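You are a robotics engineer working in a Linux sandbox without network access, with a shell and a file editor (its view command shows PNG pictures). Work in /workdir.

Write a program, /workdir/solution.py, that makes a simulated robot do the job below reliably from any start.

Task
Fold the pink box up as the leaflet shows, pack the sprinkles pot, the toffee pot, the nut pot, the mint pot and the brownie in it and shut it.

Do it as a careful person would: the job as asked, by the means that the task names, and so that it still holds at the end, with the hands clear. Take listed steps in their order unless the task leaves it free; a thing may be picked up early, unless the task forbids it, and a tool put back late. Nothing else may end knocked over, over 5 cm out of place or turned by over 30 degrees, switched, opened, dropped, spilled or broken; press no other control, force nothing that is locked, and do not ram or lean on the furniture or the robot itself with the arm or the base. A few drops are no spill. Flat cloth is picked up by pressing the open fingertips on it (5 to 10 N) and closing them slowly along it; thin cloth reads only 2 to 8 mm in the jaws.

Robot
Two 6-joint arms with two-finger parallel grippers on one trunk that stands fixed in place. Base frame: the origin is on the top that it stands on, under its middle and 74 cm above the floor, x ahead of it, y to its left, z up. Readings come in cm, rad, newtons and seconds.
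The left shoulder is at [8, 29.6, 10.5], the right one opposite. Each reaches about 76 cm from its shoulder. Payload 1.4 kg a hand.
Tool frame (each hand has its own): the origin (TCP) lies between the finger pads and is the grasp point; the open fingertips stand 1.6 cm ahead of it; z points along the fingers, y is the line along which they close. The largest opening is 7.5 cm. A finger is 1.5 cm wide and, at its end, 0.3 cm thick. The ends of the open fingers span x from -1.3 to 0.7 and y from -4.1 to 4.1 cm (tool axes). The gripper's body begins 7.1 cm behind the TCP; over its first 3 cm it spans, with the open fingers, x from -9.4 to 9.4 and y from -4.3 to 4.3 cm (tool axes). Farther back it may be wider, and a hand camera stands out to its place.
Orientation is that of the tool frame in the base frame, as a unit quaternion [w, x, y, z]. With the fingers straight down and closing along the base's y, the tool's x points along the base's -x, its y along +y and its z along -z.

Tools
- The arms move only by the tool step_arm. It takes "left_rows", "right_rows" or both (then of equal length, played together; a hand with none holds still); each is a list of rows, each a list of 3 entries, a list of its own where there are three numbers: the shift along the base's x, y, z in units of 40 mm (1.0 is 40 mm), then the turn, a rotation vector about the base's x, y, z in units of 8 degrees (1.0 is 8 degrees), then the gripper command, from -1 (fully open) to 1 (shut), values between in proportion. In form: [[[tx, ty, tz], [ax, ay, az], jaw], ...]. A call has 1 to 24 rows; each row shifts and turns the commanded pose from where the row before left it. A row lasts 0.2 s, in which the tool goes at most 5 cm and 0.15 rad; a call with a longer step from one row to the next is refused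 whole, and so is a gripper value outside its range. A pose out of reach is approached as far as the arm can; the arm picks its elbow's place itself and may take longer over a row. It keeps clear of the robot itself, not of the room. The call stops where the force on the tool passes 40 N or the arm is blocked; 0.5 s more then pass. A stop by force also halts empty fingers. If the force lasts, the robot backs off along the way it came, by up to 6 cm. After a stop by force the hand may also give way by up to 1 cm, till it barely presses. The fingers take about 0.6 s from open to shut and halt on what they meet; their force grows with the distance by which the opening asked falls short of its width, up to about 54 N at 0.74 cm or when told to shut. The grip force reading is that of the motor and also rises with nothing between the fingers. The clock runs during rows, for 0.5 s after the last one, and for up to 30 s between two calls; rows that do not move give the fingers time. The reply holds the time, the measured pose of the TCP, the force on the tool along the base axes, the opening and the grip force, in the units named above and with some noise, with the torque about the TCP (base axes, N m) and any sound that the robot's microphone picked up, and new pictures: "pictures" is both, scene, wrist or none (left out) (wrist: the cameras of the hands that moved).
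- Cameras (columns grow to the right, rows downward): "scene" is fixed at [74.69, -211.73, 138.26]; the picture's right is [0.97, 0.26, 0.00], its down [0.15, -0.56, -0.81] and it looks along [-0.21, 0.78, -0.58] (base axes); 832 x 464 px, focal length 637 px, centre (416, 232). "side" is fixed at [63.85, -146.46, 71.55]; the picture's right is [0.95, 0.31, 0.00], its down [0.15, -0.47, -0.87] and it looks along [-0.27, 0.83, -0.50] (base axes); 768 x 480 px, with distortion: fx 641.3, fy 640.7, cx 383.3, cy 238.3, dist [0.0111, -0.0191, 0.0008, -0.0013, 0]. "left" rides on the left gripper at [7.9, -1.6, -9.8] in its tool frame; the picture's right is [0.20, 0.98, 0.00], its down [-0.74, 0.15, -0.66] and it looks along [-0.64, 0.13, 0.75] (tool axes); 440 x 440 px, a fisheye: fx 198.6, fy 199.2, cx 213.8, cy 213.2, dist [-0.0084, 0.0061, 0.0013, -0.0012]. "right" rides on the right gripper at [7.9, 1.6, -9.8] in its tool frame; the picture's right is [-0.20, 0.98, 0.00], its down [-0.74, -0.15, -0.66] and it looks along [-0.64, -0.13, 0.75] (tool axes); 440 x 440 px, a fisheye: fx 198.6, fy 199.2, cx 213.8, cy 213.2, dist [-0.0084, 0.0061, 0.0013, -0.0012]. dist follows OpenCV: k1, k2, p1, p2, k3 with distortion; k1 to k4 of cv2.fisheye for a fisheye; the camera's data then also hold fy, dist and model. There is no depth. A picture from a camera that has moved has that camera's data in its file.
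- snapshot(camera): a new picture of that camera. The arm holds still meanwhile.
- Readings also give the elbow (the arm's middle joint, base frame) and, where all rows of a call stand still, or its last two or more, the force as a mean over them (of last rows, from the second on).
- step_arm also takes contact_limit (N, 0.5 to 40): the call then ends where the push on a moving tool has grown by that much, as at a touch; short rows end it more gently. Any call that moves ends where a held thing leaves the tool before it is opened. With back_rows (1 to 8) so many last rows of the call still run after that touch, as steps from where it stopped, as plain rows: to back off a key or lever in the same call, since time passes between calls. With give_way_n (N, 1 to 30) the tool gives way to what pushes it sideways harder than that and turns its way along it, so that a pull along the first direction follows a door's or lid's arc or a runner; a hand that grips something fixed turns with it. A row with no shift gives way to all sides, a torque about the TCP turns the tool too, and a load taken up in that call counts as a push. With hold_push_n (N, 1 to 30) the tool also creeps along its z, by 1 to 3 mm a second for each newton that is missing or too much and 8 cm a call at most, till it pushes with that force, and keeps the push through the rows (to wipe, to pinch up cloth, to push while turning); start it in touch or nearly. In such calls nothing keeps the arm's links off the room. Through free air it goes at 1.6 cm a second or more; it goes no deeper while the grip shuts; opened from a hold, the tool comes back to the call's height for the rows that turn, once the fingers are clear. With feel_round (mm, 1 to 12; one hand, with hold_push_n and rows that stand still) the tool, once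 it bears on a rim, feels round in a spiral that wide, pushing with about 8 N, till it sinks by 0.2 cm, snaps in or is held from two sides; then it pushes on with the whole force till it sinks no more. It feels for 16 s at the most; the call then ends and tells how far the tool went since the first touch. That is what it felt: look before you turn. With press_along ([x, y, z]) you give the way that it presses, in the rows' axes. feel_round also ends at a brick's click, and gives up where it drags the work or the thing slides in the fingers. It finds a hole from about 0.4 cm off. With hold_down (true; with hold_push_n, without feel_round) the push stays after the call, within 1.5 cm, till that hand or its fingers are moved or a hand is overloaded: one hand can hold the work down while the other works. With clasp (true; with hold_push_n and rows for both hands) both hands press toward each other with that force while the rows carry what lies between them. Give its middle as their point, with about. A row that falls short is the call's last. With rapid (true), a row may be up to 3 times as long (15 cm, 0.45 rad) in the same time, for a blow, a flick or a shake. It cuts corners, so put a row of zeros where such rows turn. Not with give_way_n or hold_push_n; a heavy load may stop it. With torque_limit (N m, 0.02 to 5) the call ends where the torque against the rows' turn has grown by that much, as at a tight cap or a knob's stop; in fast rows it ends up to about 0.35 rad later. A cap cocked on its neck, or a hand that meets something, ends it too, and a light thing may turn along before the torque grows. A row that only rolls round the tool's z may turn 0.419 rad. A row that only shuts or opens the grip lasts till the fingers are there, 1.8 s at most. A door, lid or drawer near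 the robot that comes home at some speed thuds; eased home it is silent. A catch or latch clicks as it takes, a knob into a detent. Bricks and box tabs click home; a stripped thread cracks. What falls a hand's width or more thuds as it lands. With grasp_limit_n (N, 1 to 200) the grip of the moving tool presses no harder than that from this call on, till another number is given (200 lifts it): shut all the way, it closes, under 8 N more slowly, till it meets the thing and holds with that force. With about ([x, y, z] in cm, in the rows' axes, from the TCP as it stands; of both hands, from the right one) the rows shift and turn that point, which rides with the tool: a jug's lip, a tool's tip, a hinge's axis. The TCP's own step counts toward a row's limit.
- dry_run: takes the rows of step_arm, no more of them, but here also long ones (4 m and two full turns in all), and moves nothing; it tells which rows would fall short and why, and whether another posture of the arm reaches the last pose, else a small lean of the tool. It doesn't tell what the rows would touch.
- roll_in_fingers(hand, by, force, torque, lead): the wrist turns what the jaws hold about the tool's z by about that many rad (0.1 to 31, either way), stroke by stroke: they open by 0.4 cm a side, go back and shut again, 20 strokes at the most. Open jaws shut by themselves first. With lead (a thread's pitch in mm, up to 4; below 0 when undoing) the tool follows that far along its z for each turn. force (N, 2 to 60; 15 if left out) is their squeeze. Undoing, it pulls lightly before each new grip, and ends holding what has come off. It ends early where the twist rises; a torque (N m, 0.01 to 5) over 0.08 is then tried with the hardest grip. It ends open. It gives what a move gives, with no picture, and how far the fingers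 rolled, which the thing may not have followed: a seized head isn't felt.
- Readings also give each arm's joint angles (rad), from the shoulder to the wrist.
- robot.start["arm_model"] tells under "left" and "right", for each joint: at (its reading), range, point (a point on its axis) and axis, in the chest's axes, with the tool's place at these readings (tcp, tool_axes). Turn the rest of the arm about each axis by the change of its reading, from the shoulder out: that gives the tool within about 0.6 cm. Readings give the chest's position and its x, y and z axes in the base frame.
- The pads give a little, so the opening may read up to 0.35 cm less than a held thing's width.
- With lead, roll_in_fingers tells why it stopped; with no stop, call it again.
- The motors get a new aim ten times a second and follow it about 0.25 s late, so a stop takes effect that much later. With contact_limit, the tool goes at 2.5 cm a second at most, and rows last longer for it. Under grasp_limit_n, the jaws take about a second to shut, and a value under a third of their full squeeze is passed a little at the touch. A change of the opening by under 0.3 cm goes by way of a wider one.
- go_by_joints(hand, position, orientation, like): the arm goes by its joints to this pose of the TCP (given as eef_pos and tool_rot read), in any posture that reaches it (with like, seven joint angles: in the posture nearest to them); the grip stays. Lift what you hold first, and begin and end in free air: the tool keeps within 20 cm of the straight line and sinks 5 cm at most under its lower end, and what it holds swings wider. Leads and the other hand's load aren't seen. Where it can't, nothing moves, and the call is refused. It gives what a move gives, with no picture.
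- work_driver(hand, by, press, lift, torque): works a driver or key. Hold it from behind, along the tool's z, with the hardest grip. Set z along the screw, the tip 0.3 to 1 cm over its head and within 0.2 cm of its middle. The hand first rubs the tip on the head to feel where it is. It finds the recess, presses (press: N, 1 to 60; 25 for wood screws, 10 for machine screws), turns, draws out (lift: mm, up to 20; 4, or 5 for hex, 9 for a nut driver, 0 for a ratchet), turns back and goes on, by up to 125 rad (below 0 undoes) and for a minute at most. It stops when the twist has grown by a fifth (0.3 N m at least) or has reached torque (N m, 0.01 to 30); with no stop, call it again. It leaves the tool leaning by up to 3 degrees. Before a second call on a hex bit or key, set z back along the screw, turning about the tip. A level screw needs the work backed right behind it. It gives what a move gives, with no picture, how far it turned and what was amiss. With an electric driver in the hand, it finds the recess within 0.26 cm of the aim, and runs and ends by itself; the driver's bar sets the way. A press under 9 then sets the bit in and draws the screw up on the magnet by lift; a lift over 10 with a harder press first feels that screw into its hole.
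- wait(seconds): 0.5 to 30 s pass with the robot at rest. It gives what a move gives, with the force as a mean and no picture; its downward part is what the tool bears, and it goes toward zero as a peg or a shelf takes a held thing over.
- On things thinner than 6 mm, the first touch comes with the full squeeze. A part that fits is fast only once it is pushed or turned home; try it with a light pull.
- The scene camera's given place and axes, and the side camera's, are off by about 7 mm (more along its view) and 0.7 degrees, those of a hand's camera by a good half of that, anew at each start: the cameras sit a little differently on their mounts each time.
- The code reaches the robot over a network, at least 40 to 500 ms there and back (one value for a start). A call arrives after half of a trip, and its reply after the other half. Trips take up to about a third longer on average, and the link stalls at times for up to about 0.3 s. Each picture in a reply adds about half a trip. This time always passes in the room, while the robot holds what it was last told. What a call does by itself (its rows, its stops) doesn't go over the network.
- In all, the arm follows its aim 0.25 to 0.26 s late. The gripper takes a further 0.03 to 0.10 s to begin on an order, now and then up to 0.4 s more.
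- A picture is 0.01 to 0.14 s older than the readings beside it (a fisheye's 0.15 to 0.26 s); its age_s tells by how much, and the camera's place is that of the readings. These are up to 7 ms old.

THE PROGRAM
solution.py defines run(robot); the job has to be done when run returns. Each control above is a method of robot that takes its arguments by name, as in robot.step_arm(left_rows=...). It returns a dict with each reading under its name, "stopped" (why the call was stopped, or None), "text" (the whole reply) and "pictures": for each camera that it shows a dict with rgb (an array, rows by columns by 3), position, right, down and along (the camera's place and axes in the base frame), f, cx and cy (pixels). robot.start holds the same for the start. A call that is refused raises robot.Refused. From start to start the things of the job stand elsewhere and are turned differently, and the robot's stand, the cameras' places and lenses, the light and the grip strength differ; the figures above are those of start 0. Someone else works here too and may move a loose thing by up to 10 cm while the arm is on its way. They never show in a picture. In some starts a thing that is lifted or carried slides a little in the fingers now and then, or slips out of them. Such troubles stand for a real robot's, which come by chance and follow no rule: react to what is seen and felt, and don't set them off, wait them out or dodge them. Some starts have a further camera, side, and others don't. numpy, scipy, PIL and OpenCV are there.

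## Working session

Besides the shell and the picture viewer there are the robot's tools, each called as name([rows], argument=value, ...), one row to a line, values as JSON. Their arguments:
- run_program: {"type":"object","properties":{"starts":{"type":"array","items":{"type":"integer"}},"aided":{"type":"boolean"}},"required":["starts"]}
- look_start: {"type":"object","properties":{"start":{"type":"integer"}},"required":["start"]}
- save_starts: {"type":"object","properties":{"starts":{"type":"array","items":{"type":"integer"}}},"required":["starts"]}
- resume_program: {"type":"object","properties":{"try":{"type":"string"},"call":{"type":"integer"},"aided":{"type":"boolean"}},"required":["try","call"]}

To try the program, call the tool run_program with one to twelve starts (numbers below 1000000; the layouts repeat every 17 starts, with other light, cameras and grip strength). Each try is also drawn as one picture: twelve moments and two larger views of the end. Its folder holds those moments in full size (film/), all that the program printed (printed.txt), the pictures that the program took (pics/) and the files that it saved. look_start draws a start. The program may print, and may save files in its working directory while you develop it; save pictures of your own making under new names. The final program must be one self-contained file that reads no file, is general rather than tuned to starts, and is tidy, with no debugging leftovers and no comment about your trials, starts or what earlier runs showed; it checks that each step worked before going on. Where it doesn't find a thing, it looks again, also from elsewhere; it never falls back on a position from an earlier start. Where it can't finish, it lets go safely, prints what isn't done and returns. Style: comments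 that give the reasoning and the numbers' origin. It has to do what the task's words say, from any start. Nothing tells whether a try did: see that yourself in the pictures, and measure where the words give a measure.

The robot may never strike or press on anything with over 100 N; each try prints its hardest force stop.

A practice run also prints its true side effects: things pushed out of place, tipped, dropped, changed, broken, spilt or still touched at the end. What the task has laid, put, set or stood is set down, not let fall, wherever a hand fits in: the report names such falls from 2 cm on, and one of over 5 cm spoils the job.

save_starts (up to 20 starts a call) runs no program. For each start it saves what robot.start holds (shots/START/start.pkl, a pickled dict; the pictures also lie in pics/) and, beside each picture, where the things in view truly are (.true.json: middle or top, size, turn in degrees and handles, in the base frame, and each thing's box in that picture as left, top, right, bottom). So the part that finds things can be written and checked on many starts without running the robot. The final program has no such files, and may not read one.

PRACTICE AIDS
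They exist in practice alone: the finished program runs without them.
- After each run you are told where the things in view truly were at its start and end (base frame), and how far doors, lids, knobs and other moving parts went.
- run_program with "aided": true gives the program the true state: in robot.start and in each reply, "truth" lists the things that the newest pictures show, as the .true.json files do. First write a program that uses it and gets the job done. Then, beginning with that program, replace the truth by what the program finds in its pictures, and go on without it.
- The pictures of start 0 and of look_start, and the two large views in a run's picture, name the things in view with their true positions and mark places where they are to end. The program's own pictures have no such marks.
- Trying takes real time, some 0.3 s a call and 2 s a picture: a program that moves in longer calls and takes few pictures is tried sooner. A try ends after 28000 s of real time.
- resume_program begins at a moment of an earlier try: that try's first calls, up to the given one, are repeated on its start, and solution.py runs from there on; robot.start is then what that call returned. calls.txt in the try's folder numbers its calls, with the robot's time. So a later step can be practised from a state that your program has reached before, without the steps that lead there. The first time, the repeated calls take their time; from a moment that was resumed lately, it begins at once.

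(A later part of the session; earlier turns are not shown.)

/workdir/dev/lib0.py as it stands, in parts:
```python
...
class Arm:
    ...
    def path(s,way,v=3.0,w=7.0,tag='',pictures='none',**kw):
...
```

```bash
cd /workdir; cat src/00_head.py; cat src/10_vision.py
```

```text
import math

import cv2
import numpy as np
from scipy.spatial.transform import Rotation

X, Y, Z = np.eye(3)


class GiveUp(Exception):
    """A step cannot be done; the text says which."""


def unit(v):
    v = np.asarray(v, float)
    return v / np.linalg.norm(v)


def exp(v):
    """Rotation matrix of a rotation vector in radians."""
    return cv2.Rodrigues(np.asarray(v, float))[0]


def log(R):
    return Rotation.from_matrix(R).as_rotvec()


def rot(axis, degrees):
    return exp(unit(axis) * math.radians(degrees))


def frame(z, x):
    """Tool axes with the fingers along z and the camera as near to x as can be."""
    z = unit(z)
    x = unit(x - z * (x @ z))
    return np.stack([x, np.cross(z, x), z], 1)


def heading(degrees):
    return np.array([math.cos(math.radians(degrees)), math.sin(math.radians(degrees)), 0.0])


def bearing(v):
    return math.degrees(math.atan2(v[1], v[0]))


def wrap(degrees, period=360):
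    return (degrees + period / 2) % period - period / 2


# ---------------------------------------------------------------- the arm's geometry
# Lengths and ranges are those of robot.start["arm_model"] for the right arm.
# The left arm is its mirror image and is worked in a mirrored world.
SHOULDER = np.array([6.0, -30.0, 10.5])
UPPER_ARM, FOREARM, FOREARM_BEND, WRIST_LINK = 26.4, 25.224, 0.2402, 7.4
WRIST_TO_TCP = np.array([4.4, 0.0, 16.62])
JOINT_LOW = np.array([-2.583, -1.536, FOREARM_BEND, -1.536, 0.035, -2.059])
JOINT_HIGH = np.array([3.019, 2.059, 3.054, 1.536, 3.107, 2.059])


def joints(p, R):
    """Joint angles for a tool pose, with each joint's axis and a point on it."""
    wrist = p - R @ WRIST_TO_TCP
    w = wrist - SHOULDER
    q1 = math.atan2(w[1], w[0])
    out, side = np.array([math.cos(q1), math.sin(q1), 0]), np.array([-math.sin(q1), math.cos(q1), 0])
    z = R[:, 2]
    pitch = math.atan2(z @ out, z[2]) % (2 * math.pi)
    link = math.sin(pitch) * out + math.cos(pitch) * Z
    u, v = (w - WRIST_LINK * link) @ out - 2, (w - WRIST_LINK * link)[2]
    cos_elbow = (u * u + v * v - UPPER_ARM ** 2 - FOREARM ** 2) / (2 * UPPER_ARM * FOREARM)
    elbow = math.acos(min(1, max(-1, cos_elbow)))
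    q2 = math.atan2(u, v) - math.atan2(FOREARM * math.sin(elbow), UPPER_ARM + FOREARM * math.cos(elbow))
    q3 = elbow + FOREARM_BEND
    x0 = math.cos(pitch) * out - math.sin(pitch) * Z
    y0 = np.cross(z, x0)
    q = np.array([q1, q2, q3, pitch - q2 - q3, math.acos(min(1, max(-1, z @ side))),
                  math.atan2(R[:, 0] @ y0, R[:, 0] @ x0)])
    p2 = SHOULDER + 2 * out
    p3 = p2 + UPPER_ARM * (math.sin(q2) * out + math.cos(q2) * Z)
    return q, np.array([Z, side, side, side, x0, z]), np.array([SHOULDER, p2, p3, wrist - WRIST_LINK * link, wrist, wrist])


def margin(p, R):
    """How far (rad) the nearest joint is from its stop."""
    q = joints(p, R)[0]
    return min((q - JOINT_LOW).min(), (JOINT_HIGH - q).min())



# N cm per rad, measured by pressing a fingertip on the table.
STIFFNESS = np.array([200.0, 300, 350, 18, 17, 8]) * 100


def loaded(p, R, force, point):
    """The pose to ask for, so that the soft joints stand at (p, R) while the tool presses with this force at this point."""
    _, axes, at = joints(p, R)
    give = np.cross(axes, point - at) @ force / STIFFNESS
    for j in range(5, -1, -1):
        H = exp(give[j] * axes[j])
        p, R = at[j] + H @ (p - at[j]), H @ R
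    return p, R
# ---------------------------------------------------------------- cameras
class Camera:
    """A picture with its lens; R (columns: right, down, along) and p place it."""
    def __init__(s, pic):
        s.rgb = pic['rgb']; s.pic = pic
        s.p = np.array(pic['position'], float)
        u, _, vt = np.linalg.svd(np.stack([pic['right'], pic['down'], pic['along']], 1).astype(float))
        s.R = u @ vt
        s.f = np.array([pic['f'], pic.get('fy', pic['f'])]); s.c = np.array([pic['cx'], pic['cy']])
        s.model = pic.get('model'); s.k = pic.get('dist')
    def lens(s, Q):
        x, y, z = Q[..., 0], Q[..., 1], Q[..., 2]
        if s.model == 'fisheye':
            r = np.hypot(x, y) + 1e-9; t = np.arctan2(r, z); k = s.k; t2 = np.minimum(t * t, 2.0)
            g = t * (1 + t2 * (k[0] + t2 * (k[1] + t2 * (k[2] + t2 * k[3])))) / r
            a, b = x * g, y * g
        else:
            z = np.maximum(z, 1e-3); a, b = x / z, y / z
            if s.model == 'radial':
                k1, k2, p1, p2, k3 = s.k; r2 = np.minimum(a * a + b * b, 1.5); g = 1 + r2 * (k1 + r2 * (k2 + r2 * k3))
                a, b = a * g + 2 * p1 * a * b + p2 * (r2 + 2 * a * a), b * g + p1 * (r2 + 2 * b * b) + 2 * p2 * a * b
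        return np.stack([a, b], -1) * s.f + s.c
    def project(s, P): return s.lens((np.asarray(P, float) - s.p) @ s.R)
    def local_rays(s, uv):
        want = (np.asarray(uv, float) - s.c) / s.f; ab = want.copy()
        for _ in range(6):
            if s.model == 'fisheye':
                t = np.linalg.norm(ab, axis=-1, keepdims=True) + 1e-9
                Q = np.concatenate([ab / t * np.sin(t), np.cos(t)], -1)
            else:
                Q = np.concatenate([ab, np.ones_like(ab[..., :1])], -1)
            ab += want - (s.lens(Q) - s.c) / s.f
        return Q / np.linalg.norm(Q, axis=-1, keepdims=True)
    def rays(s, uv): return s.local_rays(uv) @ s.R.T
    def on_plane(s, uv, z):
        d = s.rays(uv); return s.p + d * ((z - s.p[2]) / d[..., 2:3])
def sample(img, uv):
    uv = np.asarray(uv, np.float32); sh = uv.shape[:-1]; uv = uv.reshape(-1, 2)
    n = len(uv); pad = -n % 256
    m = np.vstack([uv, np.zeros((pad, 2), np.float32)]).reshape(-1, 256, 2)
    out = cv2.remap(img, m[..., 0], m[..., 1], cv2.INTER_LINEAR, borderMode=cv2.BORDER_REPLICATE)
    return out.reshape(n + pad, -1)[:n].reshape(sh + img.shape[2:])
# ---------------------------------------------------------------- the blank
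# Box frame: origin on the table under the middle of the base, +y toward the lid, z up.
CARD = 0.3
def make_panels():
    """name -> (parent, point on the crease, direction from the crease to the free edge, outline)."""
    def both(half): return half + [(-x, y) for x, y in half[::-1]]
    P = {'base': (None, None, None, both([(8.65, -9.15), (8.65, 9.15)])),
         'front': ('base', (0, -9.15), (0, -1), both([(8.65, -14.27), (8.65, -9.15)])),
         'top': ('front', (0, -14.27), (0, -1), both([(8.3, -14.94), (8.35, -14.27)])),
         'inner': ('top', (0, -14.94), (0, -1), both([(3.05, -19.8), (3.1, -20.1), (6.3, -20.1), (6.35, -19.8), (8.05, -19.8), (8.3, -14.94)])),
         'back': ('base', (0, 9.15), (0, 1), both([(8.65, 9.15), (8.65, 14.28)])),
         'lid': ('back', (0, 14.28), (0, 1), both([(8.25, 14.28), (8.25, 31.6)])),
         'flap': ('lid', (0, 31.6), (0, 1), both([(7.75, 31.6), (7.0, 35.8)]))}
    for s, n in ((-1, 'L'), (1, 'R')):
        def m(points): return [(s * x, y) for x, y in points]
        P['side' + n] = ('base', (s * 8.65, 0), (s, 0), m([(8.65, -8.8), (13.8, -8.8), (13.8, 8.8), (8.65, 8.8)]))
        for e, w in ((-1, 'earF'), (1, 'earB')):
            P[w + n] = ('side' + n, (0, e * 8.8), (0, e), m([(9.05, e * 8.8), (13.6, e * 8.8), (13.6, e * 12.75), (12.65, e * 14.72), (9.05, e * 14.72)]))
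        P['wing' + n] = ('lid', (s * 8.25, 0), (s, 0), m([(8.25, 14.85), (9.0, 15.0), (10.0, 15.65), (10.8, 16.5), (11.8, 18.0), (12.6, 19.6), (12.6, 29.3), (8.25, 31.0)]))
    return P
PANELS = make_panels()
NAMES = list(PANELS)
SLOTS = [[(s * 2.92, -8.73), (s * 6.53, -8.73), (s * 6.53, -8.28), (s * 2.92, -8.28)] for s in (-1, 1)]
GRID, CORNER = 20, np.array([-15.0, -21.0])
def make_map():
    ids = np.full((58 * GRID, 30 * GRID), -1, np.int16)
    for i, poly in [(i, PANELS[n][3]) for i, n in enumerate(NAMES)] + [(-1, q) for q in SLOTS]:
        cv2.fillPoly(ids, [np.round((np.array(poly) - CORNER) * GRID).astype(np.int32)], i)
    return ids
ID_MAP = make_map()
def panel_at(xy):
    ij = np.round(np.clip((np.asarray(xy) - CORNER) * GRID, 0, np.array(ID_MAP.shape[::-1]) - 1)).astype(int)
    return ID_MAP[ij[..., 1], ij[..., 0]]
def make_edges(step=0.45):
    """Points along every outline: panel, place, outward normal, kind (0 cut, 1 crease, 2 slit)."""
    out = []
    for i, poly, hole in [(i, PANELS[n][3], False) for i, n in enumerate(NAMES)] + [(0, q, True) for q in SLOTS]:
        poly = np.array(poly, float); nxt = np.roll(poly, -1, 0)
        turn = np.sign(np.sum(poly[:, 0] * nxt[:, 1] - poly[:, 1] * nxt[:, 0])) * (-1 if hole else 1)
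        for a, b in zip(poly, nxt):
            L = np.linalg.norm(b - a)
            if L < 0.4: continue
            n = turn * np.array([b[1] - a[1], a[0] - b[0]]) / L; k = max(1, int(L / step))
            for t in (np.arange(k) + 0.5) / k:
                q = a + (b - a) * t; j = panel_at(q + 0.1 * n)
                if j >= 0:
                    if PANELS[NAMES[j]][0] == NAMES[i] and 'top' not in (NAMES[i], NAMES[j]): out.append([i, *q, *n, 1])
                else: out.append([i, *q, *n, 0])
    out = np.array(out)
    return out[:, 0].astype(int), out[:, 1:3], out[:, 3:5], out[:, 5].astype(int)
E_PANEL, E_XY, E_NORMAL, E_KIND = make_edges()
def axis_of(name):
    _, at, out, _ = PANELS[name]
    return np.array([*at, CARD / 2]), np.array([out[1], -out[0], 0.0])
def placements(angles):
    """Rotation and shift of each panel (flat place -> box frame) for these crease angles in degrees."""
    Rs, ts = [np.eye(3)], [np.zeros(3)]
    for name in NAMES[1:]:
        k = NAMES.index(PANELS[name][0]); at, ax = axis_of(name); H = rot(ax, angles.get(name, 0.0))
        Rs.append(Rs[k] @ H); ts.append(Rs[k] @ (at - H @ at) + ts[k])
    return np.array(Rs), np.array(ts)
def first_hit(Rs, ts, eye, d):
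    """Distance along the rays d to the nearest card face, and its panel (-1: none)."""
    o = np.einsum('kji,kj->ki', Rs, eye - ts); dl = np.einsum('kji,nj->kni', Rs, d)
    dz = np.where(np.abs(dl[..., 2]) < 1e-6, 1e-6, dl[..., 2]); best = np.full(dz.shape, np.inf)
    for face in (0.0, CARD / 2, CARD):
        t = (face - o[:, 2:3]) / dz
        hit = (t > 0) & (panel_at(o[:, None, :2] + t[..., None] * dl[..., :2]) == np.arange(len(Rs))[:, None])
        best = np.where(hit, np.minimum(best, t), best)
    t = best.min(0)
    return t, np.where(np.isfinite(t), best.argmin(0), -1)
def descendants(name):
    out = [name]
    for n in NAMES:
        if PANELS[n][0] in out: out.append(n)
    return [NAMES.index(n) for n in out]
class View(Camera):
    def __init__(s, pic):
        super().__init__(pic)
        im = s.rgb.astype(np.float32); h, w = im.shape[:2]
        s.light = cv2.GaussianBlur(im.mean(2), (0, 0), 0.7)
        s.pink = cv2.GaussianBlur(im[..., 0] + im[..., 2] - 2 * im[..., 1], (0, 0), 0.8)
        s.open = np.zeros((h, w), np.uint8)
        if s.model == 'fisheye': cv2.circle(s.open, tuple(np.round(s.c).astype(int)), 214, 1, -1)
        else: s.open[:] = 1
        s.open[:2] = s.open[-2:] = 0; s.open[:, :2] = s.open[:, -2:] = 0
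        s.open = s.open.astype(np.float32)
    def block(s, polygons):
        for poly in polygons: cv2.fillPoly(s.open, [np.round(poly).astype(np.int32)], 0)
def edge_points(view, R, p, angles):
    """The model's edges as the camera (R, p in the box frame) would see them."""
    Rs, ts = placements(angles); Rk, tk = Rs[E_PANEL], ts[E_PANEL]
    eye = np.einsum('nji,nj->ni', Rk, p - tk); above = eye[:, 2] > CARD / 2
    # Where the cut face itself shows, the outline is that of the far side of the card.
    facing = (np.sum((eye[:, :2] - E_XY) * E_NORMAL, 1) > 0) & (E_KIND == 0)
    flat = np.column_stack([E_XY, np.where(above ^ facing, CARD, 0.0)])
    P = np.einsum('nij,nj->ni', Rk, flat) + tk
    along = np.einsum('nij,nj->ni', Rk[:, :, :2], E_NORMAL[:, ::-1] * [-1, 1])
    mid = np.einsum('nij,nj->ni', Rk, np.column_stack([E_XY - 0.3 * E_NORMAL, np.full(len(P), CARD / 2)])) + tk
    uv = view.lens((P - p) @ R); tang = view.lens((P + 0.1 * along - p) @ R) - uv
    size = np.linalg.norm(tang, axis=1) + 1e-9
    n = tang[:, ::-1] * [-1, 1] / size[:, None]
    n *= np.where(np.sum(n * (view.lens((mid - p) @ R) - uv), 1) > 0, -1, 1)[:, None]
    dist = np.linalg.norm(P - p, axis=1)
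    seen = (sample(view.open, uv) > 0.99) & (((P - p) @ R)[:, 2] > 0.2 * dist) & (size > 0.12)
    k = np.flatnonzero(seen)
    near, who = first_hit(Rs, ts, p, view.local_rays(uv[k] - 1.0 * n[k]) @ R.T)
    far, behind = first_hit(Rs, ts, p, view.local_rays(uv[k] + 1.5 * n[k]) @ R.T)
    ok = (who == E_PANEL[k]) & ((E_KIND[k] == 1) | (far > dist[k] + 0.2))
    k, behind = k[ok], behind[ok]
    return dict(k=k, P=P[k], uv=uv[k], n=n[k], behind=behind, Rs=Rs, ts=ts, dist=dist[k])
def search(view, e, reach, fine):
    """Offset along each normal to the best edge in the picture, and its weight."""
    step = 0.5 if reach < 6 else 1.0; s = np.arange(-reach - 3, reach + 3 + 1e-6, step); m = int(round(3 / step))
    uv = e['uv'][:, None] + s[None, :, None] * e['n'][:, None]
    pink, light, free = sample(view.pink, uv), sample(view.light, uv), sample(view.open, uv)
    def at(a, d): d = int(round(d / step)); return a[:, m + d:a.shape[1] - m + d]
    free = np.minimum(at(free, -2), at(free, 2)) > 0.99
    inside = at(light, -2) + 8
    kind = E_KIND[e['k']]; cut = (kind == 0) & (e['behind'] < 0)
    score = np.zeros_like(inside)
    score[cut] = ((at(pink, -1) - at(pink, 1)) / np.maximum(at(pink, -3), 15) * (at(pink, -2) / inside > 0.18) * (at(pink, 3) < 0.7 * at(pink, -3)))[cut] / 0.5
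    if fine:
        both = (at(pink, -2) / inside > 0.18) & (at(pink, 2) / (at(light, 2) + 8) > 0.18)
        crease = kind == 1; over = (kind == 0) & ~cut
        score[crease] = ((at(light, -3) + at(light, 3) - 2 * at(light, 0)) / inside * both)[crease] / 0.12
        score[over] = (np.abs(at(light, -1) - at(light, 1)) / inside * both)[over] / 0.08
    score *= free; off = s[m:len(s) - m]
    i = np.argmax(np.minimum(score, 1.5) * (1 - 0.3 * (off / reach) ** 2) + 0.01 * score, 1); row = np.arange(len(i))
    i = np.clip(i, 1, len(off) - 2)
    for _ in range(3): i = np.clip(i + (score[row, i + 1] > score[row, i]) - (score[row, i - 1] > score[row, i]), 1, len(off) - 2)
    a, b, c = score[row, i - 1], score[row, i], score[row, i + 1]
    good = (b > 0.4) & (b >= a) & (b >= c)
    return off[i] + step * 0.5 * (a - c) / np.minimum(a - 2 * b + c, -1e-6) * good, np.where(good, np.minimum(b, 1), 0) * np.where(cut, 1, 0.6)
def fit_card(view, R, p, cov, angles, free, reaches):
    """Camera pose in the box frame and the free crease angles (name -> spread) that lay the model on the picture."""
    angles = dict(angles); names = list(free); x = np.zeros(6 + len(names))
    prior = np.diag([0.0] * 6 + [math.radians(free[n]) ** -2 for n in names]); prior[:6, :6] = np.linalg.inv(cov)
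    for reach in reaches:
        e = edge_points(view, R, p, angles)
        if len(e['k']) < 8: return None
        d, w = search(view, e, reach, reach < 6)
        Q = (e['P'] - p) @ R
        G = np.stack([np.sum((view.lens(Q + 0.01 * a) - e['uv']) * e['n'], 1) / 0.01 for a in np.eye(3)], 1) @ R.T
        cols = [np.cross(G, e['P'] - p), -G]
        for n in names:
            k = NAMES.index(n); at, ax = axis_of(n)
            move = np.cross(e['Rs'][k] @ ax, e['P'] - e['Rs'][k] @ at - e['ts'][k])
            cols.append((np.sum(G * move, 1) * np.isin(E_PANEL[e['k']], descendants(n)))[:, None])
        J = np.hstack(cols); dx = np.zeros(len(x)); noise = max(reach / 8, 0.5)
        for wide in (6, 3, 2, 1.5, 1.2, 1.2):
            W = w / (1 + ((d - J @ dx) / (noise * wide)) ** 2) ** 2 / (2 * noise) ** 2
            A = J.T @ (J * W[:, None]) + prior
            dx = np.linalg.solve(A, J.T @ (W * d) - prior @ x)
        x += dx; R = exp(dx[:3]) @ R; p = p + dx[3:6]
        for n, a in zip(names, dx[6:]): angles[n] = angles.get(n, 0.0) + math.degrees(a)
    res = d - J @ dx; hit = (w > 0) & (np.abs(res) < 1.2)
    return dict(R=R, p=p, angles=angles, e=e, res=res, hit=hit, w=w, cov=np.linalg.inv(A), J=J, x=x)
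def hand_outline(opening, view, tool_R, tool_p, grow=0.45):
    """Picture polygons that the hand itself covers."""
    out = []
    def px(P): return view.project(np.array(P, float) @ tool_R.T + tool_p)
    for s in (-1, 1):
        h = opening / 2; pts = []
        for z, x0, x1, t in ((1.6 + grow, -1.3, 0.7, 0.3), (-1, -2.8, 1.0, 1.2), (-4, -5, 1.4, 2.2), (-7, -6, 1.8, 3.2)):
            pts += [(x, s * y, z) for x in (x0 - grow, x1 + grow) for y in (h - grow, h + t + grow)]
        out.append(cv2.convexHull(px(pts).astype(np.float32))[:, 0])
    out.append(np.array([(110, 285), (335, 275), (335, 350), (300, 440), (170, 440), (110, 345)]) - [214, 213] + view.c)
    return out
APEX = np.array([0.6, 0.15, 1.6])
def find_apex(view, guess):
    """The topmost point of the dark finger near this pixel, or None if the ground behind it is dark too."""
    k = 4; us, vs = np.meshgrid(np.arange(-22, 22, 1 / k), np.arange(-18, 26, 1 / k))
    patch = sample(view.light, np.stack([us, vs], -1) + guess)
    dark = np.percentile(patch[-10 * k:], 12); bright = np.percentile(patch[:8 * k], 40)
    if bright < 1.7 * dark + 10: return None
    n, label, stats, _ = cv2.connectedComponentsWithStats((patch < 0.6 * dark + 0.4 * bright).astype(np.uint8))
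    if n < 2: return None
    rows, cols = np.nonzero(label == 1 + np.argmax(stats[1:, 4]))
    top = rows < rows.min() + 2 * k
    if rows.min() == 0 or np.ptp(cols[top]) > 7 * k or np.ptp(cols[rows < rows.min() + 8 * k]) > 13 * k: return None
    return guess + [us[0, 0] + cols[top].mean() / k, vs[0, 0] + rows.min() / k]
```

```bash
cd /workdir; cat src/20_hand.py; cat dev/hooks.py dev/common.py dev/e5.py
```

```text
# ---------------------------------------------------------------- one hand
TIP = 1.6
MIRROR = np.diag([1.0, -1.0, 1.0])
# State of the calibration: 6 joint offsets, 3 sags, camera mount (3 turns, 3 shifts), box x, y, yaw.
JOINTS, SAG, TURN, SHIFT, BOX = slice(0, 6), slice(6, 9), slice(9, 12), slice(12, 15), slice(15, 18)


class Hand:
    """Moves one arm in true coordinates, and learns from the box how these differ from the readings."""
    def __init__(s, robot, name):
        s.robot, s.name = robot, name
        s.M = MIRROR if name == 'left' else np.eye(3)
        s.x = np.zeros(18); s.x[SAG] = np.radians([0.14, 0.27, 0.55])
        s.P = np.diag(np.r_[np.radians([1.0, 2, 2, 2.5, 2.5, 3]), np.radians([0.06, 0.12, 0.3]), np.radians([0.5] * 3), [0.4] * 3, 2, 2, 0.1] ** 2)
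        s.angles = {}
        s.read(robot.start); s.sync(); s.gap = s.opening; s.limit = None

    def read(s, reply):
        s.reply = reply; w, *v = reply[s.name + '_tool_rot']
        s.read_p = s.M @ np.array(reply[s.name + '_eef_pos'], float)
        s.read_R = s.M @ Rotation.from_quat([*v, w]).as_matrix() @ s.M
        s.force = s.M @ np.array(reply[s.name + '_wrist_force'], float)
        s.opening = reply[s.name + '_opening']

    def picture(s, pic):
        if s.name == 'right': return pic
        pic = dict(pic, rgb=np.ascontiguousarray(pic['rgb'][:, ::-1]), cx=pic['rgb'].shape[1] - 1 - pic['cx'])
        for key, sign in (('position', 1), ('right', -1), ('down', 1), ('along', 1)): pic[key] = sign * MIRROR @ pic[key]
        if pic.get('model') == 'radial': pic['dist'] = np.array(pic['dist']) * [1, 1, 1, -1, 1]
        return pic

    @staticmethod
    def levers(p, R):
        _, axes, at = joints(p, R)
        masses = ((1.2, (at[1] + at[2]) / 2, 1), (1.0, (at[2] + at[3]) / 2, 2), (0.6, at[4], 3), (0.9, p - 12 * R[:, 2], 3))
        out = np.cross(axes[1], Z)
        return axes, at, np.array([sum(0.0981 * m * ((c - at[j]) @ out) for m, c, last in masses if j <= last) for j in (1, 2, 3)])

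    def bent(s, p, R, sign):
        """Reading -> truth (sign 1), truth -> reading (sign -1)."""
        axes, at, torque = s.levers(p, R); d = s.x[JOINTS].copy(); d[1:4] += s.x[SAG] * torque
        for j in range(5, -1, -1):
            H = exp(sign * d[j] * axes[j]); p, R = at[j] + H @ (p - at[j]), H @ R
        return p, R

    def pose(s): return s.bent(s.read_p, s.read_R, 1)

    def sync(s):
        s.cmd = s.read_p, s.read_R

    def aim(s): return s.bent(*s.cmd, 1)

    def move(s, way, speed=3.0, turn=7.0, rest=0, picture=False, **options):
        """Through the poses (place, axes, gap; None: as before) at cm and degrees a row. Returns why it stopped."""
        p0, R0 = s.aim(); g0 = s.gap; steps = []
        for p, R, g in way:
            p, R, g = (p0 if p is None else p), (R0 if R is None else R), (g0 if g is None else g)
            r = log(R @ R0.T); n = max(1, math.ceil(max(np.linalg.norm(p - p0) / speed, math.degrees(np.linalg.norm(r)) / turn) - 1e-6))
            steps += [(*s.bent(p0 + (p - p0) * t, exp(r * t) @ R0, -1), g0 + (g - g0) * t) for t in np.arange(1, n + 1) / n]
            p0, R0, g0 = p, R, g
        steps += [steps[-1] if steps else (*s.cmd, s.gap)] * rest
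        CHECK(s, steps)
        while steps:
            part, steps, rows = steps[:24], steps[24:], []
            for p, R, g in part:
                turned = log(s.M @ R @ s.cmd[1].T @ s.M)
                rows.append([(s.M @ (p - s.cmd[0]) / 4).tolist(), (np.degrees(turned) / 8).tolist(), float(np.clip(1 - g / 3.75, -1, 1))])
                s.cmd, s.gap = (p, R), g
            s.read(s.robot.step_arm(**{s.name + '_rows': rows}, pictures='wrist' if picture and not steps else 'none', **options))
            if s.reply['stopped']:
                s.sync(); break
        if way: SHOW(s)
        return s.reply['stopped']

    def go(s, p=None, R=None, gap=None, **options): return s.move([(p, R, gap)], **options)

    def trim(s, p, R, **options):
        """In free air: take out what the joints' friction left of the way."""
        s.sync()
        return s.go(p, R, rest=1, **options)

    # ---- the box frame
    def box(s): return np.array([*s.x[BOX][:2], 0.0]), rot(Z, math.degrees(s.x[BOX][2]))

    def at(s, *q):
        c, B = s.box(); return c + B @ np.array(q, float).ravel()

    def dir(s, *v): return s.box()[1] @ np.array(v, float).ravel()

    def loosen(s, cm, degrees):
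        s.P[BOX, BOX] += np.diag([cm, cm, math.radians(degrees)]) ** 2

    # ---- seeing
    def view(s, fresh=True):
        if fresh: s.move([], rest=1, picture=True)
        pic = s.picture(s.reply['pictures'][s.name]); told = Camera(pic)
        v = View(pic); v.opening = s.opening; v.read_pose = s.read_p, s.read_R
        v.mount = s.read_R.T @ (told.p - s.read_p), s.read_R.T @ told.R
        s.place(v)
        v.block(hand_outline(s.opening, v, v.tool_R, v.tool_p))
        return v

    def place(s, v):
        v.tool_p, v.tool_R = s.bent(*v.read_pose, 1)
        v.p, v.R = v.tool_p + v.tool_R @ (v.mount[0] + s.x[SHIFT]), v.tool_R @ exp(s.x[TURN]) @ v.mount[1]

    def learn_mount(s, views):
        """The fingertips' place in the picture tells how the camera sits on its mount."""
        for side in (-1, 1):
            for _ in range(2):
                found = []
                for v in views:
                    tip = APEX * [1, side, 1] + [0, side * v.opening / 2, 0]
                    def pixel(x): return v.lens((tip - v.mount[0] - x[SHIFT]) @ exp(x[TURN]) @ v.mount[1])
                    a = find_apex(v, pixel(s.x))
                    if a is not None: found.append(a - pixel(s.x))
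            if not found: continue
            H = np.stack([(pixel(s.x + 1e-4 * e) - pixel(s.x)) / 1e-4 for e in np.eye(18)], 1)
            K = s.P @ H.T @ np.linalg.inv(H @ s.P @ H.T + 0.7 ** 2 * np.eye(2))
            s.x = s.x + K @ np.median(found, 0); s.P = s.P - K @ H @ s.P

    def fit(s, v, free=None, learn=True, slack=(0.06, 0.2), reaches=None, quiet=False):
        """Lay the box on this picture; with learn, the box stands on the table and the hand is free."""
        s.place(v); c, B = s.box(); axes, at, torque = s.levers(v.tool_p, v.tool_R)
        H = np.zeros((6, 18)); H[:, JOINTS] = np.vstack([axes.T, np.cross(axes, v.p - at).T])
        H[:, SAG] = H[:, 1:4] * torque; H[:3, TURN] = H[3:, SHIFT] = v.tool_R
        H[3:5, 15:17] = -np.eye(2); H[:, 17] = -np.r_[Z, np.cross(Z, v.p - c)]
        H = np.vstack([B.T @ H[:3], B.T @ H[3:]])
        # What the model leaves out acts mostly as play in the wrist.
        play = H[:, 3:6] * math.radians(slack[1])
        C = H @ s.P @ H.T + play @ play.T + np.diag([math.radians(0.1) ** 2] * 3 + [slack[0] ** 2] * 3)
        f = fit_card(v, B.T @ v.R, B.T @ (v.p - c), C, s.angles, free or {}, reaches or (30, 22, 14, 8, 5, 3, 2.5))
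        if f is None: return None
        f['tool_R'] = f['R'] @ v.R.T @ v.tool_R; f['tool_p'] = f['p'] + f['R'] @ v.R.T @ (v.tool_p - v.p)
        f['share'] = f['hit'].mean()
        if learn:
            K = s.P @ H.T @ np.linalg.inv(C)
            s.x = s.x + K @ f['x'][:6]; s.P = s.P - K @ (C - f['cov'][:6, :6]) @ K.T; s.P = (s.P + s.P.T) / 2
            s.angles = f['angles']
        if not quiet: FIT(s, v, f, free)
        return f

# ======== development hooks
import pickle, sys, os, time
np.set_printoptions(precision=2,suppress=True,linewidth=200)
class Counted:
    def __init__(s,robot,n=0): s.robot=robot; s.n=n; s.start=robot.start; s.Refused=robot.Refused; s.truth={}; s.note(robot.start)
    def note(s,r):
        s.fresh=[t['name'] for t in r.get('truth') or []]
        for t in r.get('truth') or []: s.truth[t['name']]=t
    def __getattr__(s,k):
        f=getattr(s.robot,k)
        def g(**kw):
            s.n+=1; r=f(**kw); s.note(r); return r
        return g
def where():
    f=sys._getframe(2)
    while f.f_code.co_name in ('move','go','trim','fit','look','travel'): f=f.f_back
    return f'{f.f_code.co_name}:{f.f_lineno}'
def CHECK(h,steps):
    m=[margin(p,R) for p,R,g in steps]
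    if m and min(m)<0.02: i=int(np.argmin(m)); print('   !! margin',round(min(m),2),'row',i,'of',len(m),where(),joints(*steps[i][:2])[0])
LOG=[]
def SHOW(h):
    LOG.append((h.cmd,h.read_p,h.read_R,h.force,h.M[1,1]*h.M@np.array(h.reply[h.name+'_torque']),h.reply['stopped']))
    if type(h.robot.robot).__name__!='Mock': pickle.dump(LOG,open('moves.pkl','wb'))
    r=h.reply; p,R=h.pose(); a,A=h.aim(); c,B=h.box()
    extra=[l[:150] for l in r['text'].split('\n') if l and not l.startswith(('left_','right_','chest','clock','stop','picture')) and 'allow a turn' not in l]
    print(f"#{h.robot.n} {where():18s} t={r['clock']:.0f} box{B.T@(p-c)} err{B.T@(p-a)} r{np.degrees(B.T@log(R@A.T)).round(1)} F{(B.T@h.force).round(0)} o={h.opening}/{h.gap:.2f} g={r[h.name+'_grip_force']} {(r['stopped'] or '')[:110]}",extra or '')
SHORT={'left side':'sideL','right side':'sideR','left front ear':'earFL','right front ear':'earFR','left back ear':'earBL','right back ear':'earBR','front wall':'front','wall top':'top','inner wall':'inner','back wall':'back','lid':'lid','lid flap':'flap','left lid wing':'wingL','right lid wing':'wingR'}
def TRUTH(h):
    if not hasattr(h.robot,'fresh'): return ''
    out=[]
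    for n in h.robot.fresh:
        t=h.robot.truth[n]
        if 'moves' in t and abs(t['now'])>0.4: out.append(f"{SHORT.get(n[9:],n)}={t['now']:.1f}")
        elif n=='pink box': out.append(f"BOX {t['centre']} {t['yaw']} tilt {t['tilt']}")
    return ', '.join(out)
def draw_fit(view,f,k=2):
    im=cv2.resize(view.rgb[...,::-1],None,fx=k,fy=k,interpolation=cv2.INTER_CUBIC).copy()
    if f:
        e=edge_points(view,f['R'],f['p'],f['angles']); hit=set(f['e']['k'][f['hit']])
        for uv,i in zip(e['uv'],e['k']):
            cv2.circle(im,tuple(np.round((uv+.5)*k*16-8).astype(int)),14,(0,255,0) if i in hit else (0,0,255),-1,cv2.LINE_AA,4)
    return im
def FIT(h,v,f,free):
    sd=np.degrees(np.sqrt(np.diag(f['cov'])))[6:]
    print(f"#{h.robot.n}    fit {f['hit'].sum()}/{len(f['hit'])} d{np.degrees(f['x'][:3]).round(1)}{f['x'][3:6]} tcp{f['tool_p']} box{h.x[BOX][:2]} {math.degrees(h.x[17]):.1f}",' '.join(f"{n}={f['angles'][n]:.1f}~{s:.1f}" for n,s in zip(free or {},sd)),'| T:',TRUTH(h))
    if type(h.robot.robot).__name__!='Mock': cv2.imwrite(f'fit{h.robot.n:03d}.jpg',draw_fit(v,f,1.5))
def SAVE(h,tag,**more):
    d={k:v for k,v in h.__dict__.items() if k not in('robot','reply')}
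    if type(h.robot.robot).__name__!='Mock': pickle.dump((h.robot.n,d,more),open(f'state_{tag}.pkl','wb'))
    print(f'=== saved {tag} at call {h.robot.n}')
def LOAD(robot,path):
    n,d,more=pickle.loads(bytes.fromhex(STATES[path])); h=Hand(Counted(robot,n),d['name']); h.__dict__.update(d); return h
def BEGIN(robot):
    robot=Counted(robot); t=robot.truth['pink box']; h=Hand(robot,'right' if t['centre'][1]<0 else 'left')
    m=h.M[1,1]; h.x[BOX]=t['centre'][0],m*t['centre'][1],math.radians(t['yaw'] if m>0 else 180-t['yaw']); return h
def PEEK(h,cam='side'):
    r=h.robot.snapshot(camera=cam); print(f'#{h.robot.n}    peek',TRUTH(h))
def down(h,pitch=0,lean=0,roll=0):
    """fingers down, camera toward the lid; pitch: tips away from the lid; lean: tips toward box +x"""
    return rot(h.dir(0,-1,0),lean)@rot(h.dir(-1,0,0),pitch)@frame(-Z,h.dir(Y))@rot(Z,roll)
def calibrate(h):
    views=[]
    for x,y,z,pi,le,ro in [(0,0,12,5,0,0),(0,-12,8,20,0,0),(6,0,6,10,25,0),(0,-8,7,5,0,70),(-8,-2,5,25,-25,0),(0,-8,6,10,0,-60),(0,4,5,-10,0,0),(0,-4,18,30,0,0)]:
        h.go(h.at(x,y,z),down(h,pi,le,ro),rest=0)
        v=h.view(); views.append(v)
        if len(views)==1: h.learn_mount(views)
        h.fit(v)
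    h.learn_mount(views)
REACH=1.7
class Crease:
    """o: point on the table under the crease; u: outward; cam: side of the camera"""
    def __init__(s,o,u,cam,pitch=0):
        s.o,s.u,s.cam,s.pitch=o,u,cam,pitch; s.axis=np.cross(u,Z)
    def R(s,lean): return rot(s.axis,lean)@rot(np.cross(Z,s.cam),s.pitch)@frame(-Z,s.cam)
    def pose(s,u,z,lean,gap,finger=-1,press=0,push=0):
        """the tip of the inner (-1) or outer (1) finger has its inner face at u and its lowest point at z"""
        R=s.R(lean); y=rot(s.axis,lean)@s.u
        tip=s.o+u*s.u+Z*(z+0.45*abs(R[2,0])+max(0,-0.3*finger*y[2]))
        return (*loaded(tip-finger*gap/2*y-REACH*R[:,2],R,-press*Z-push*s.u,tip),gap)
def tips(h,f):
    R=f['tool_R']; print('        tips',*[f['tool_p']+R@[0,sg*h.opening/2,1.7] for sg in (-1,1)],'lean',round(math.degrees(math.asin(R[2,1])),1))
def scan(h,name,guesses,v=None,learn=True,**kw):
    v=v or h.view(); best=None
    for a in guesses:
        h.angles[name]=a; f=h.fit(v,{name:8},learn=False,quiet=True,**kw)
        if f and (best is None or f['hit'].sum()-0.5*(~f['hit']).sum()>best[0]): best=(f['hit'].sum()-0.5*(~f['hit']).sum(),f['angles'][name])
    h.angles[name]=best[1]; return h.fit(v,{name:8},learn=learn,**kw)
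def watch(h,c,guess):
    f=scan(h,c.name,[guess-15,guess,guess+15],learn=False,slack=(0.5,2)); tips(h,f)
def run(robot):
    h=LOAD(robot,'025_start3/state_a.pkl'); s=-1; r=5.15
    def crease():
        c=Crease(h.at(s*8.65,-3,0),h.dir(s*X),h.dir(Y),20); c.name='sideL'; return c
    def look():
        h.go(h.at(s*6,-2,7),down(h,10)); h.loosen(.5,2); a=h.angles['sideL']; scan(h,'sideL',(a-45,a-30,a-15,a))
    c=crease(); a=1.8; g=7.4
    P=c.pose(-a,1.3,-2,g); h.go(P[0]+2*Z,P[1],g); h.go(*P,speed=1.5); h.trim(*P[:2])
    h.go(*c.pose(-a,0.3-.5,-2,g),speed=0.5)
    h.go(*c.pose(-a-0.5,0.3-.5,-2,r+a)[:2],0,rest=2,grasp_limit_n=13); watch(h,c,12)
    for L in (8,16,24,30):
        g=min(h.opening,7)-0.25
        h.go(*c.pose(-1.2,0.42,L,g,press=20,push=5)[:2],0,turn=4); watch(h,c,12+1.3*L)
    p,R=h.pose(); h.go(*c.pose(-1.2,0.42,5,6.5,press=15)[:2],0,turn=3); watch(h,c,30)
    h.go(*c.pose(-1.2,1,0,7.5),grasp_limit_n=200); h.go(h.aim()[0]+4*Z); look()
    SAVE(h,'a')
```

View /workdir/start0/pics/000_side.png

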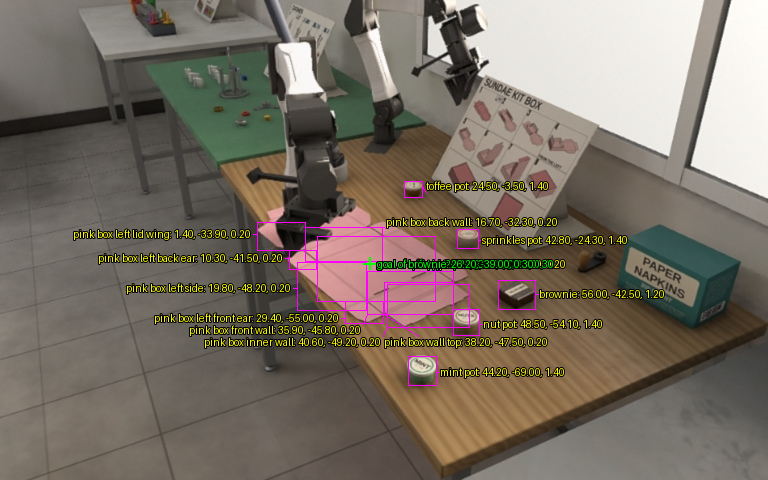

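```bash
cd /workdir; ls runs/016_start3 runs/025_start3 | head -80; cat runs/025_start3/printed.txt | cut -c1-230; python3 -c "
import json
d=json.load(open('shots/3/pics/000_side.true.json')) if __import__('os').path.exists('shots/3/pics/000_side.true.json') else None
print(d)
"; ls shots/3 shots/3/pics
```

```text
runs/016_start3:
calls.txt
film
film.png
fit002.jpg
fit004.jpg
fit006.jpg
fit008.jpg
fit010.jpg
fit012.jpg
fit014.jpg
fit016.jpg
fit020.jpg
fit023.jpg
fit024.jpg
fit025.jpg
fit029.jpg
pics
printed.txt
solution.py
state_a.pkl
state_cal.pkl

runs/025_start3:
calls.txt
film
film.png
fit020.jpg
fit023.jpg
fit028.jpg
fit032.jpg
fit035.jpg
fit040.jpg
fit044.jpg
fit047.jpg
fit052.jpg
fit056.jpg
fit059.jpg
fit064.jpg
moves.pkl
pics
printed.txt
solution.py
state_a.pkl
#17 lift:554           t=28 box[10.36 -2.13  4.89] err[-0.12  0.31  0.06] r[1.  0.1 1.3] F[ 0. -0.  0.] o=7.5/7.45 g=0.0  
#18 lift:554           t=29 box[10.41 -2.19  2.95] err[-0.07  0.25  0.12] r[0.9 0.2 0.7] F[-0.  0.  1.] o=7.5/7.45 g=0.0  
#19 lift:554           t=30 box[10.56 -2.56  2.8 ] err[ 0.08 -0.12 -0.03] r[-0.3 -0.3 -0.2] F[-1. -1.  0.] o=7.5/7.45 g=0.1  
#20    fit 213/245 d[-0.1  0.2 -0.2][ 0.11 -0.01 -0.  ] tcp[10.59 -2.51  2.71] box[ 28.93 -39.16] 65.3  | T: 
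#21 lift:555           t=33 box[10.45 -2.21  1.66] err[-0.02  0.13  0.53] r[-0.3 -0.3 -0.1] F[-4.  3. 26.] o=7.46/7.45 g=0.1  
#22 lift:556           t=34 box[10.45 -2.33  1.54] err[0.9  0.01 0.47] r[-0.4 -2.1 -0.2] F[ 4.  7. 26.] o=6.51/0.00 g=12.7  
#23 lift:562           t=36 box[ 9.78 -2.39  2.51] err[0. 0. 0.] r[0. 0. 0.] F[-2.  4. 10.] o=6.12/0.00 g=0.1 stopped in row 6 (right hand): the force on the tool passed its limit at 40 N (the readings are from after the 
#23    fit 168/190 d[-0.3 -0.   0.6][0.25 0.02 0.05] tcp[10.15 -2.41  2.61] box[ 28.93 -39.16] 65.3 sideR=0.2~1.2 | T: 
        tips [ 7.37 -3.01  0.57] [13.42 -3.05  1.52] lean 9.0
#24 lift:563           t=37 box[ 9.66 -2.46  2.48] err[-0.13 -0.04 -0.24] r[ 0.3  0.6 -0.2] F[ 1. -2.  4.] o=5.4/0.00 g=0.0  
#25 lift:563           t=38 box[10.19 -2.52  2.76] err[ 0.4  -0.11 -0.26] r[-0.1 -1.   0.1] F[1. 0. 2.] o=7.48/7.50 g=0.0  
#26 lift:563           t=39 box[ 9.88 -2.5   5.53] err[ 0.09 -0.08 -0.49] r[ 0.2 -0.1 -0.3] F[ 1. -0. -2.] o=7.48/7.50 g=0.1  
#27 run:576            t=40 box[ 5.1  -1.97  6.55] err[ 0.09  0.06 -0.45] r[ 0.1 -0.3 -1.2] F[ 1.  3. -1.] o=7.48/7.50 g=0.1  
#28    fit 277/301 d[0.1 0.  0.9][ 0.47  0.14 -0.  ] tcp[ 5.47 -1.48  6.51] box[ 28.72 -39.7 ] 64.4 sideR=-0.2~0.8 | T: 
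#29 lift:554           t=43 box[10.14 -1.31  4.31] err[-0.34  1.13 -0.52] r[3.5 0.7 1.2] F[ 1. -3.  1.] o=7.48/7.45 g=0.1  
#30 lift:554           t=44 box[10.16 -1.69  2.52] err[-0.32  0.75 -0.31] r[2.  0.8 0.2] F[-0. -0.  2.] o=7.48/7.45 g=0.0  
#31 lift:554           t=45 box[10.47 -2.5   2.63] err[-0.01 -0.06 -0.2 ] r[-0.   0.2 -0.2] F[-1. -0. -1.] o=7.48/7.45 g=0.0  
#32    fit 211/240 d[-0.   0.2 -0.1][-0.07 -0.02  0.01] tcp[10.38 -2.54  2.65] box[ 28.71 -39.66] 64.5  | T: 
#33 lift:555           t=48 box[10.43 -2.41  1.66] err[-0.01  0.07  0.53] r[ 0.2  0.3 -0.2] F[-4.  5. 27.] o=7.43/7.45 g=0.1  
#34 lift:556           t=49 box[10.38 -2.5   1.59] err[ 0.87 -0.02  0.51] r[-0.1 -2.3 -0.5] F[ 8.  5. 26.] o=6.48/0.00 g=16.5  
#35 lift:562           t=50 box[10.07 -2.58  2.33] err[0. 0. 0.] r[0. 0. 0.] F[ 1.  2. 12.] o=6.33/0.00 g=0.1 stopped in row 5 (right hand): the force on the tool passed its limit at 40 N (the readings are from after the 
#35    fit 183/208 d[-0.3 -0.5  0.7][0.2  0.02 0.09] tcp[10.46 -2.6   2.46] box[ 28.71 -39.66] 64.5 sideR=-0.1~1.1 | T: 
        tips [ 7.49 -3.19  0.52] [13.78 -3.19  1.24] lean 6.4
#36 lift:563           t=52 box[ 9.67 -2.62  2.28] err[-0.41 -0.03 -0.26] r[ 0.1  1.3 -0.5] F[-0.  1.  3.] o=4.53/0.00 g=0.0  
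#37 lift:563           t=53 box[10.26 -2.61  2.55] err[ 0.18 -0.02 -0.29] r[ 0.4 -0.3 -0.3] F[-0.  0.  0.] o=7.49/7.50 g=0.0  
#38 lift:563           t=54 box[10.21 -2.63  5.26] err[ 0.13 -0.04 -0.58] r[ 0.3 -0.  -0.5] F[ 1.  0. -2.] o=7.5/7.50 g=0.1  
#39 run:576            t=55 box[ 5.04 -2.14  6.46] err[ 0.04 -0.12 -0.54] r[-0.4 -0.2 -1.7] F[-0.  2. -0.] o=7.5/7.50 g=0.0  
#40    fit 270/298 d[ 0.  -0.   0.7][ 0.32  0.06 -0.02] tcp[ 5.26 -1.62  6.48] box[ 28.52 -40.01] 63.8 sideR=-0.2~0.8 | T: 
#41 lift:554           t=58 box[-10.71  -1.6    4.33] err[-0.23  0.84 -0.49] r[ 2.6  1.3 -2.1] F[ 0.  3. -1.] o=7.5/7.45 g=0.1  
#42 lift:554           t=59 box[-10.72  -1.68   2.56] err[-0.24  0.76 -0.27] r[ 2.2  1.1 -1.2] F[ 0. -1. -0.] o=7.5/7.45 g=0.0  
#43 lift:554           t=60 box[-10.54  -2.61   2.64] err[-0.06 -0.17 -0.19] r[-0.4  0.1  0.2] F[ 0. -2.  0.] o=7.5/7.45 g=0.0  
#44    fit 200/231 d[ 0.1 -0.1  0.2][ 0.06 -0.01 -0.05] tcp[-10.48  -2.69   2.6 ] box[ 28.46 -40.01] 63.7  | T: 
#45 lift:555           t=63 box[-10.47  -2.38   1.67] err[-0.03  0.13  0.54] r[ 0.1 -0.2  0.1] F[ 5.  5. 29.] o=7.45/7.45 g=0.0  
#46 lift:556           t=64 box[-10.4   -2.53   1.55] err[-0.88 -0.02  0.47] r[-0.1  2.   0.2] F[-5.  6. 29.] o=6.57/0.00 g=14.8  
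#47 lift:562           t=66 box[-8.33 -2.48  2.39] err[-1.87 -2.44  1.21] r[-5.5  5.4  1.9] F[-3. -0. 21.] o=4.43/0.00 g=0.0  
#47    fit 158/187 d[-0.6  0.6 -0.3][-0.55 -0.2   0.29] tcp[-8.99 -2.73  2.83] box[ 28.46 -40.01] 63.7 sideL=0.2~0.9 | T: 
        tips [-11.59  -3.39   2.06] [-7.41 -3.27  0.59] lean -19.3
#48 lift:563           t=68 box[-8.11 -2.75  2.44] err[ 0.23 -0.24 -0.16] r[-0.5 -0.9  0.7] F[3. 1. 4.] o=1.79/0.00 g=0.2  
#49 lift:563           t=69 box[-9.73 -3.09  3.46] err[-1.39 -0.59  0.56] r[-1.1  4.1  0.4] F[-3.  2.  7.] o=7.45/7.50 g=0.0  
#50 lift:563           t=70 box[-8.65 -3.43  5.71] err[-0.31 -0.93 -0.19] r[-1.7  0.6  1.3] F[-0. -0. -1.] o=7.44/7.50 g=0.1  
#51 run:576            t=72 box[-5.29 -2.44  6.77] err[-0.29 -0.42 -0.23] r[-1.1  0.6  1.1] F[ 2.  1. -1.] o=7.44/7.50 g=0.0  
#52    fit 241/277 d[ 0.1  0.  -0.5][-0.28  0.31 -0.03] tcp[-5.6  -2.1   6.73] box[ 28.84 -39.83] 64.2 sideL=0.4~0.7 | T: 
#53 lift:554           t=74 box[-10.52  -2.12   4.59] err[-0.04  0.32 -0.24] r[ 1.   0.3 -0.9] F[-1. -2.  0.] o=7.44/7.45 g=0.0  
#54 lift:554           t=75 box[-10.51  -2.41   2.77] err[-0.04  0.02 -0.05] r[-0.1 -0.   0.1] F[0. 0. 2.] o=7.44/7.45 g=0.0  
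#55 lift:554           t=76 box[-10.56  -2.59   2.76] err[-0.08 -0.15 -0.07] r[-0.6  0.1  0.1] F[-0. -0.  2.] o=7.44/7.45 g=0.0  
#56    fit 200/233 d[ 0.  -0.  -0.2][-0.04  0.02 -0.  ] tcp[-10.62  -2.56   2.75] box[ 28.87 -39.81] 64.2  | T: 
#57 lift:555           t=79 box[-10.54  -2.37   1.67] err[-0.04  0.04  0.54] r[-0.3 -0.   0.2] F[ 3.  5. 28.] o=7.41/7.45 g=0.0  
#58 lift:556           t=80 box[-10.6   -2.56   1.94] err[0. 0. 0.] r[0. 0. 0.] F[-2.  4. 11.] o=6.29/0.00 g=7.6 stopped in row 3 (right hand): the force on the tool passed its limit at 40 N (the readings are from after the 
#59 lift:562           t=83 box[-9.2  -2.21  2.56] err[-2.63 -2.2   1.45] r[-4.4  8.7  0.8] F[-8. -1. 20.] o=5.71/0.00 g=9.3  
#59    fit 134/169 d[-1.3  0.3 -0.2][-0.31 -0.26  0.33] tcp[-9.58 -2.59  3.15] box[ 28.87 -39.81] 64.2 sideL=30.9~1.5 | T: 
        tips [-12.83  -3.18   2.79] [-7.56 -3.17  0.57] lean -22.8
#60 lift:563           t=84 box[-9.63 -2.67  2.9 ] err[-0.43 -0.44  0.13] r[-0.7  1.8 -0.5] F[-0.  1.  6.] o=4.46/0.00 g=0.1  
#61 lift:563           t=86 box[-10.51  -2.72   3.59] err[-1.31 -0.49  0.52] r[-0.8  4.6 -0.6] F[-3.  1.  7.] o=7.44/7.50 g=0.1  
#62 lift:563           t=86 box[-9.33 -2.65  5.7 ] err[-0.13 -0.42 -0.37] r[-0.5  0.7  0.1] F[-1. -0. -1.] o=7.5/7.50 g=0.1  
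#63 run:576            t=88 box[-5.17 -2.14  6.62] err[-0.17 -0.12 -0.38] r[-0.2  0.7  0.6] F[ 1.  3. -1.] o=7.5/7.50 g=0.1  
#64    fit 236/280 d[ 0.   0.  -1.1][-0.96  0.1   0.01] tcp[-6.15 -1.89  6.64] box[ 29.36 -38.85] 65.3 sideL=11.2~0.9 | T: 
=== saved a at call 64
{'time_s': 0.0, 'things': [{'name': 'pink box', 'centre': [28.0, -39.6, 0.2], 'size': [17.3, 18.3, 0.3], 'yaw': 65.0, 'tilt': 0, 'foot_top_z': [0.0, 0.3], 'box': [302, 267, 421, 310]}, {'name': 'sprinkles pot', 'centre': [63.9, -45.2, 1.4], 'size': [4.6, 4.6, 2.7], 'yaw': -133.0, 'tilt': 0, 'foot_top_z': [0.0, 2.7], 'box': [510, 314, 538, 339]}, {'name': 'pink box inside', 'top': [27.8, -39.6, 0.3], 'size': [14.6, 14.6], 'yaw': 65.0}, {'name': 'toffee pot', 'centre': [25.9, -4.9, 1.4], 'size': [4.6, 4.6, 2.7], 'yaw': -165.0, 'tilt': 0, 'foot_top_z': [0.0, 2.7], 'box': [417, 230, 435, 245]}, {'name': 'nut pot', 'centre': [50.9, -29.2, 1.4], 'size': [4.6, 4.6, 2.7], 'yaw': 129.0, 'tilt': 0, 'foot_top_z': [0.0, 2.7], 'box': [474, 275, 497, 294]}, {'name': 'mint pot', 'centre': [53.1, -51.7, 1.4], 'size': [4.6, 4.6, 2.7], 'yaw': 152.0, 'tilt': 0, 'foot_top_z': [0.0, 2.7], 'box': [437, 315, 464, 339]}, {'name': 'brownie', 'centre': [54.9, -60.0, 1.2], 'size': [5.0, 5.0, 2.4], 'yaw': -46.0, 'tilt': 0, 'foot_top_z': [0.0, 2.4], 'box': [420, 335, 459, 365]}, {'name': 'pink box left side', 'centre': [23.2, -49.8, 0.2], 'moves': 'turns', 'axis': [-0.9, 0.43, 0.0], 'pivot': [24.3, -47.5, 0.2], 'now': 0.0, 'shut_open': [90.0, 0.0], 'box': [281, 283, 348, 317]}, {'name': 'pink box left back ear', 'centre': [12.6, -44.8, 0.2], 'handles': [[11.1, -42.9, 0.2]], 'moves': 'turns', 'axis': [0.43, 0.9, 0.0], 'pivot': [15.2, -46.1, 0.2], 'now': 0.0, 'shut_open': [90.0, 0.0], 'box': [274, 275, 302, 288]}, {'name': 'black shaft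 seal', 'centre': [28.3, 15.6, 0.7], 'size': [4.2, 4.0, 1.4], 'yaw': -43.0, 'tilt': 0, 'foot_top_z': [0.0, 1.4]}, {'name': 'pink box left front ear', 'centre': [33.8, -54.8, 0.2], 'handles': [[36.3, -54.8, 0.2]], 'moves': 'turns', 'axis': [-0.43, -0.9, 0.0], 'pivot': [31.1, -53.6, 0.2], 'now': -0.0, 'shut_open': [90.0, 0.0], 'box': [326, 309, 365, 327]}, {'name': 'pink box back wall', 'centre': [17.4, -34.6, 0.2], 'moves': 'turns', 'axis': [0.43, 0.9, 0.0], 'pivot': [19.7, -35.7, 0.2], 'now': -0.0, 'shut_open': [90.0, 0.0], 'box': [291, 260, 371, 283]}, {'name': 'pink box left lid wing', 'centre': [2.6, -39.0, 0.2], 'handles': [[0.9, -39.8, 0.2]], 'moves': 'turns', 'axis': [-0.9, 0.43, 0.0], 'pivot': [3.7, -37.3, 0.2], 'now': 0.0, 'shut_open': [90.0, 0.0], 'box': [246, 255, 291, 276]}, {'name': 'pink box front wall', 'centre': [38.6, -44.6, 0.2], 'moves': 'turns', 'axis': [-0.43, -0.9, 0.0], 'pivot': [36.3, -43.5, 0.2], 'now': -0.0, 'shut_open': [90.0, 0.0], 'box': [349, 290, 439, 320]}, {'name': 'pink box lid', 'centre': [7.2, -29.9, 0.2], 'moves': 'turns', 'axis': [0.43, 0.9, 0.0], 'pivot': [15.1, -33.6, 0.2], 'now': 0.0, 'shut_open': [90.0, 0.0], 'box': [259, 243, 357, 275]}, {'name': 'pink box wall top', 'centre': [41.2, -45.9, 0.2], 'moves': 'turns', 'axis': [-0.43, -0.9, 0.0], 'pivot': [40.9, -45.7, 0.2], 'now': -0.0, 'shut_open': [90.0, 0.0], 'box': [366, 298, 439, 321]}]}
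shots/3:
pics
start.pkl

shots/3/pics:
000_left.json
000_left.png
000_left.true.json
000_right.json
000_right.png
000_right.true.json
000_scene.json
000_scene.png
000_scene.true.json
000_side.json
000_side.png
000_side.true.json
```

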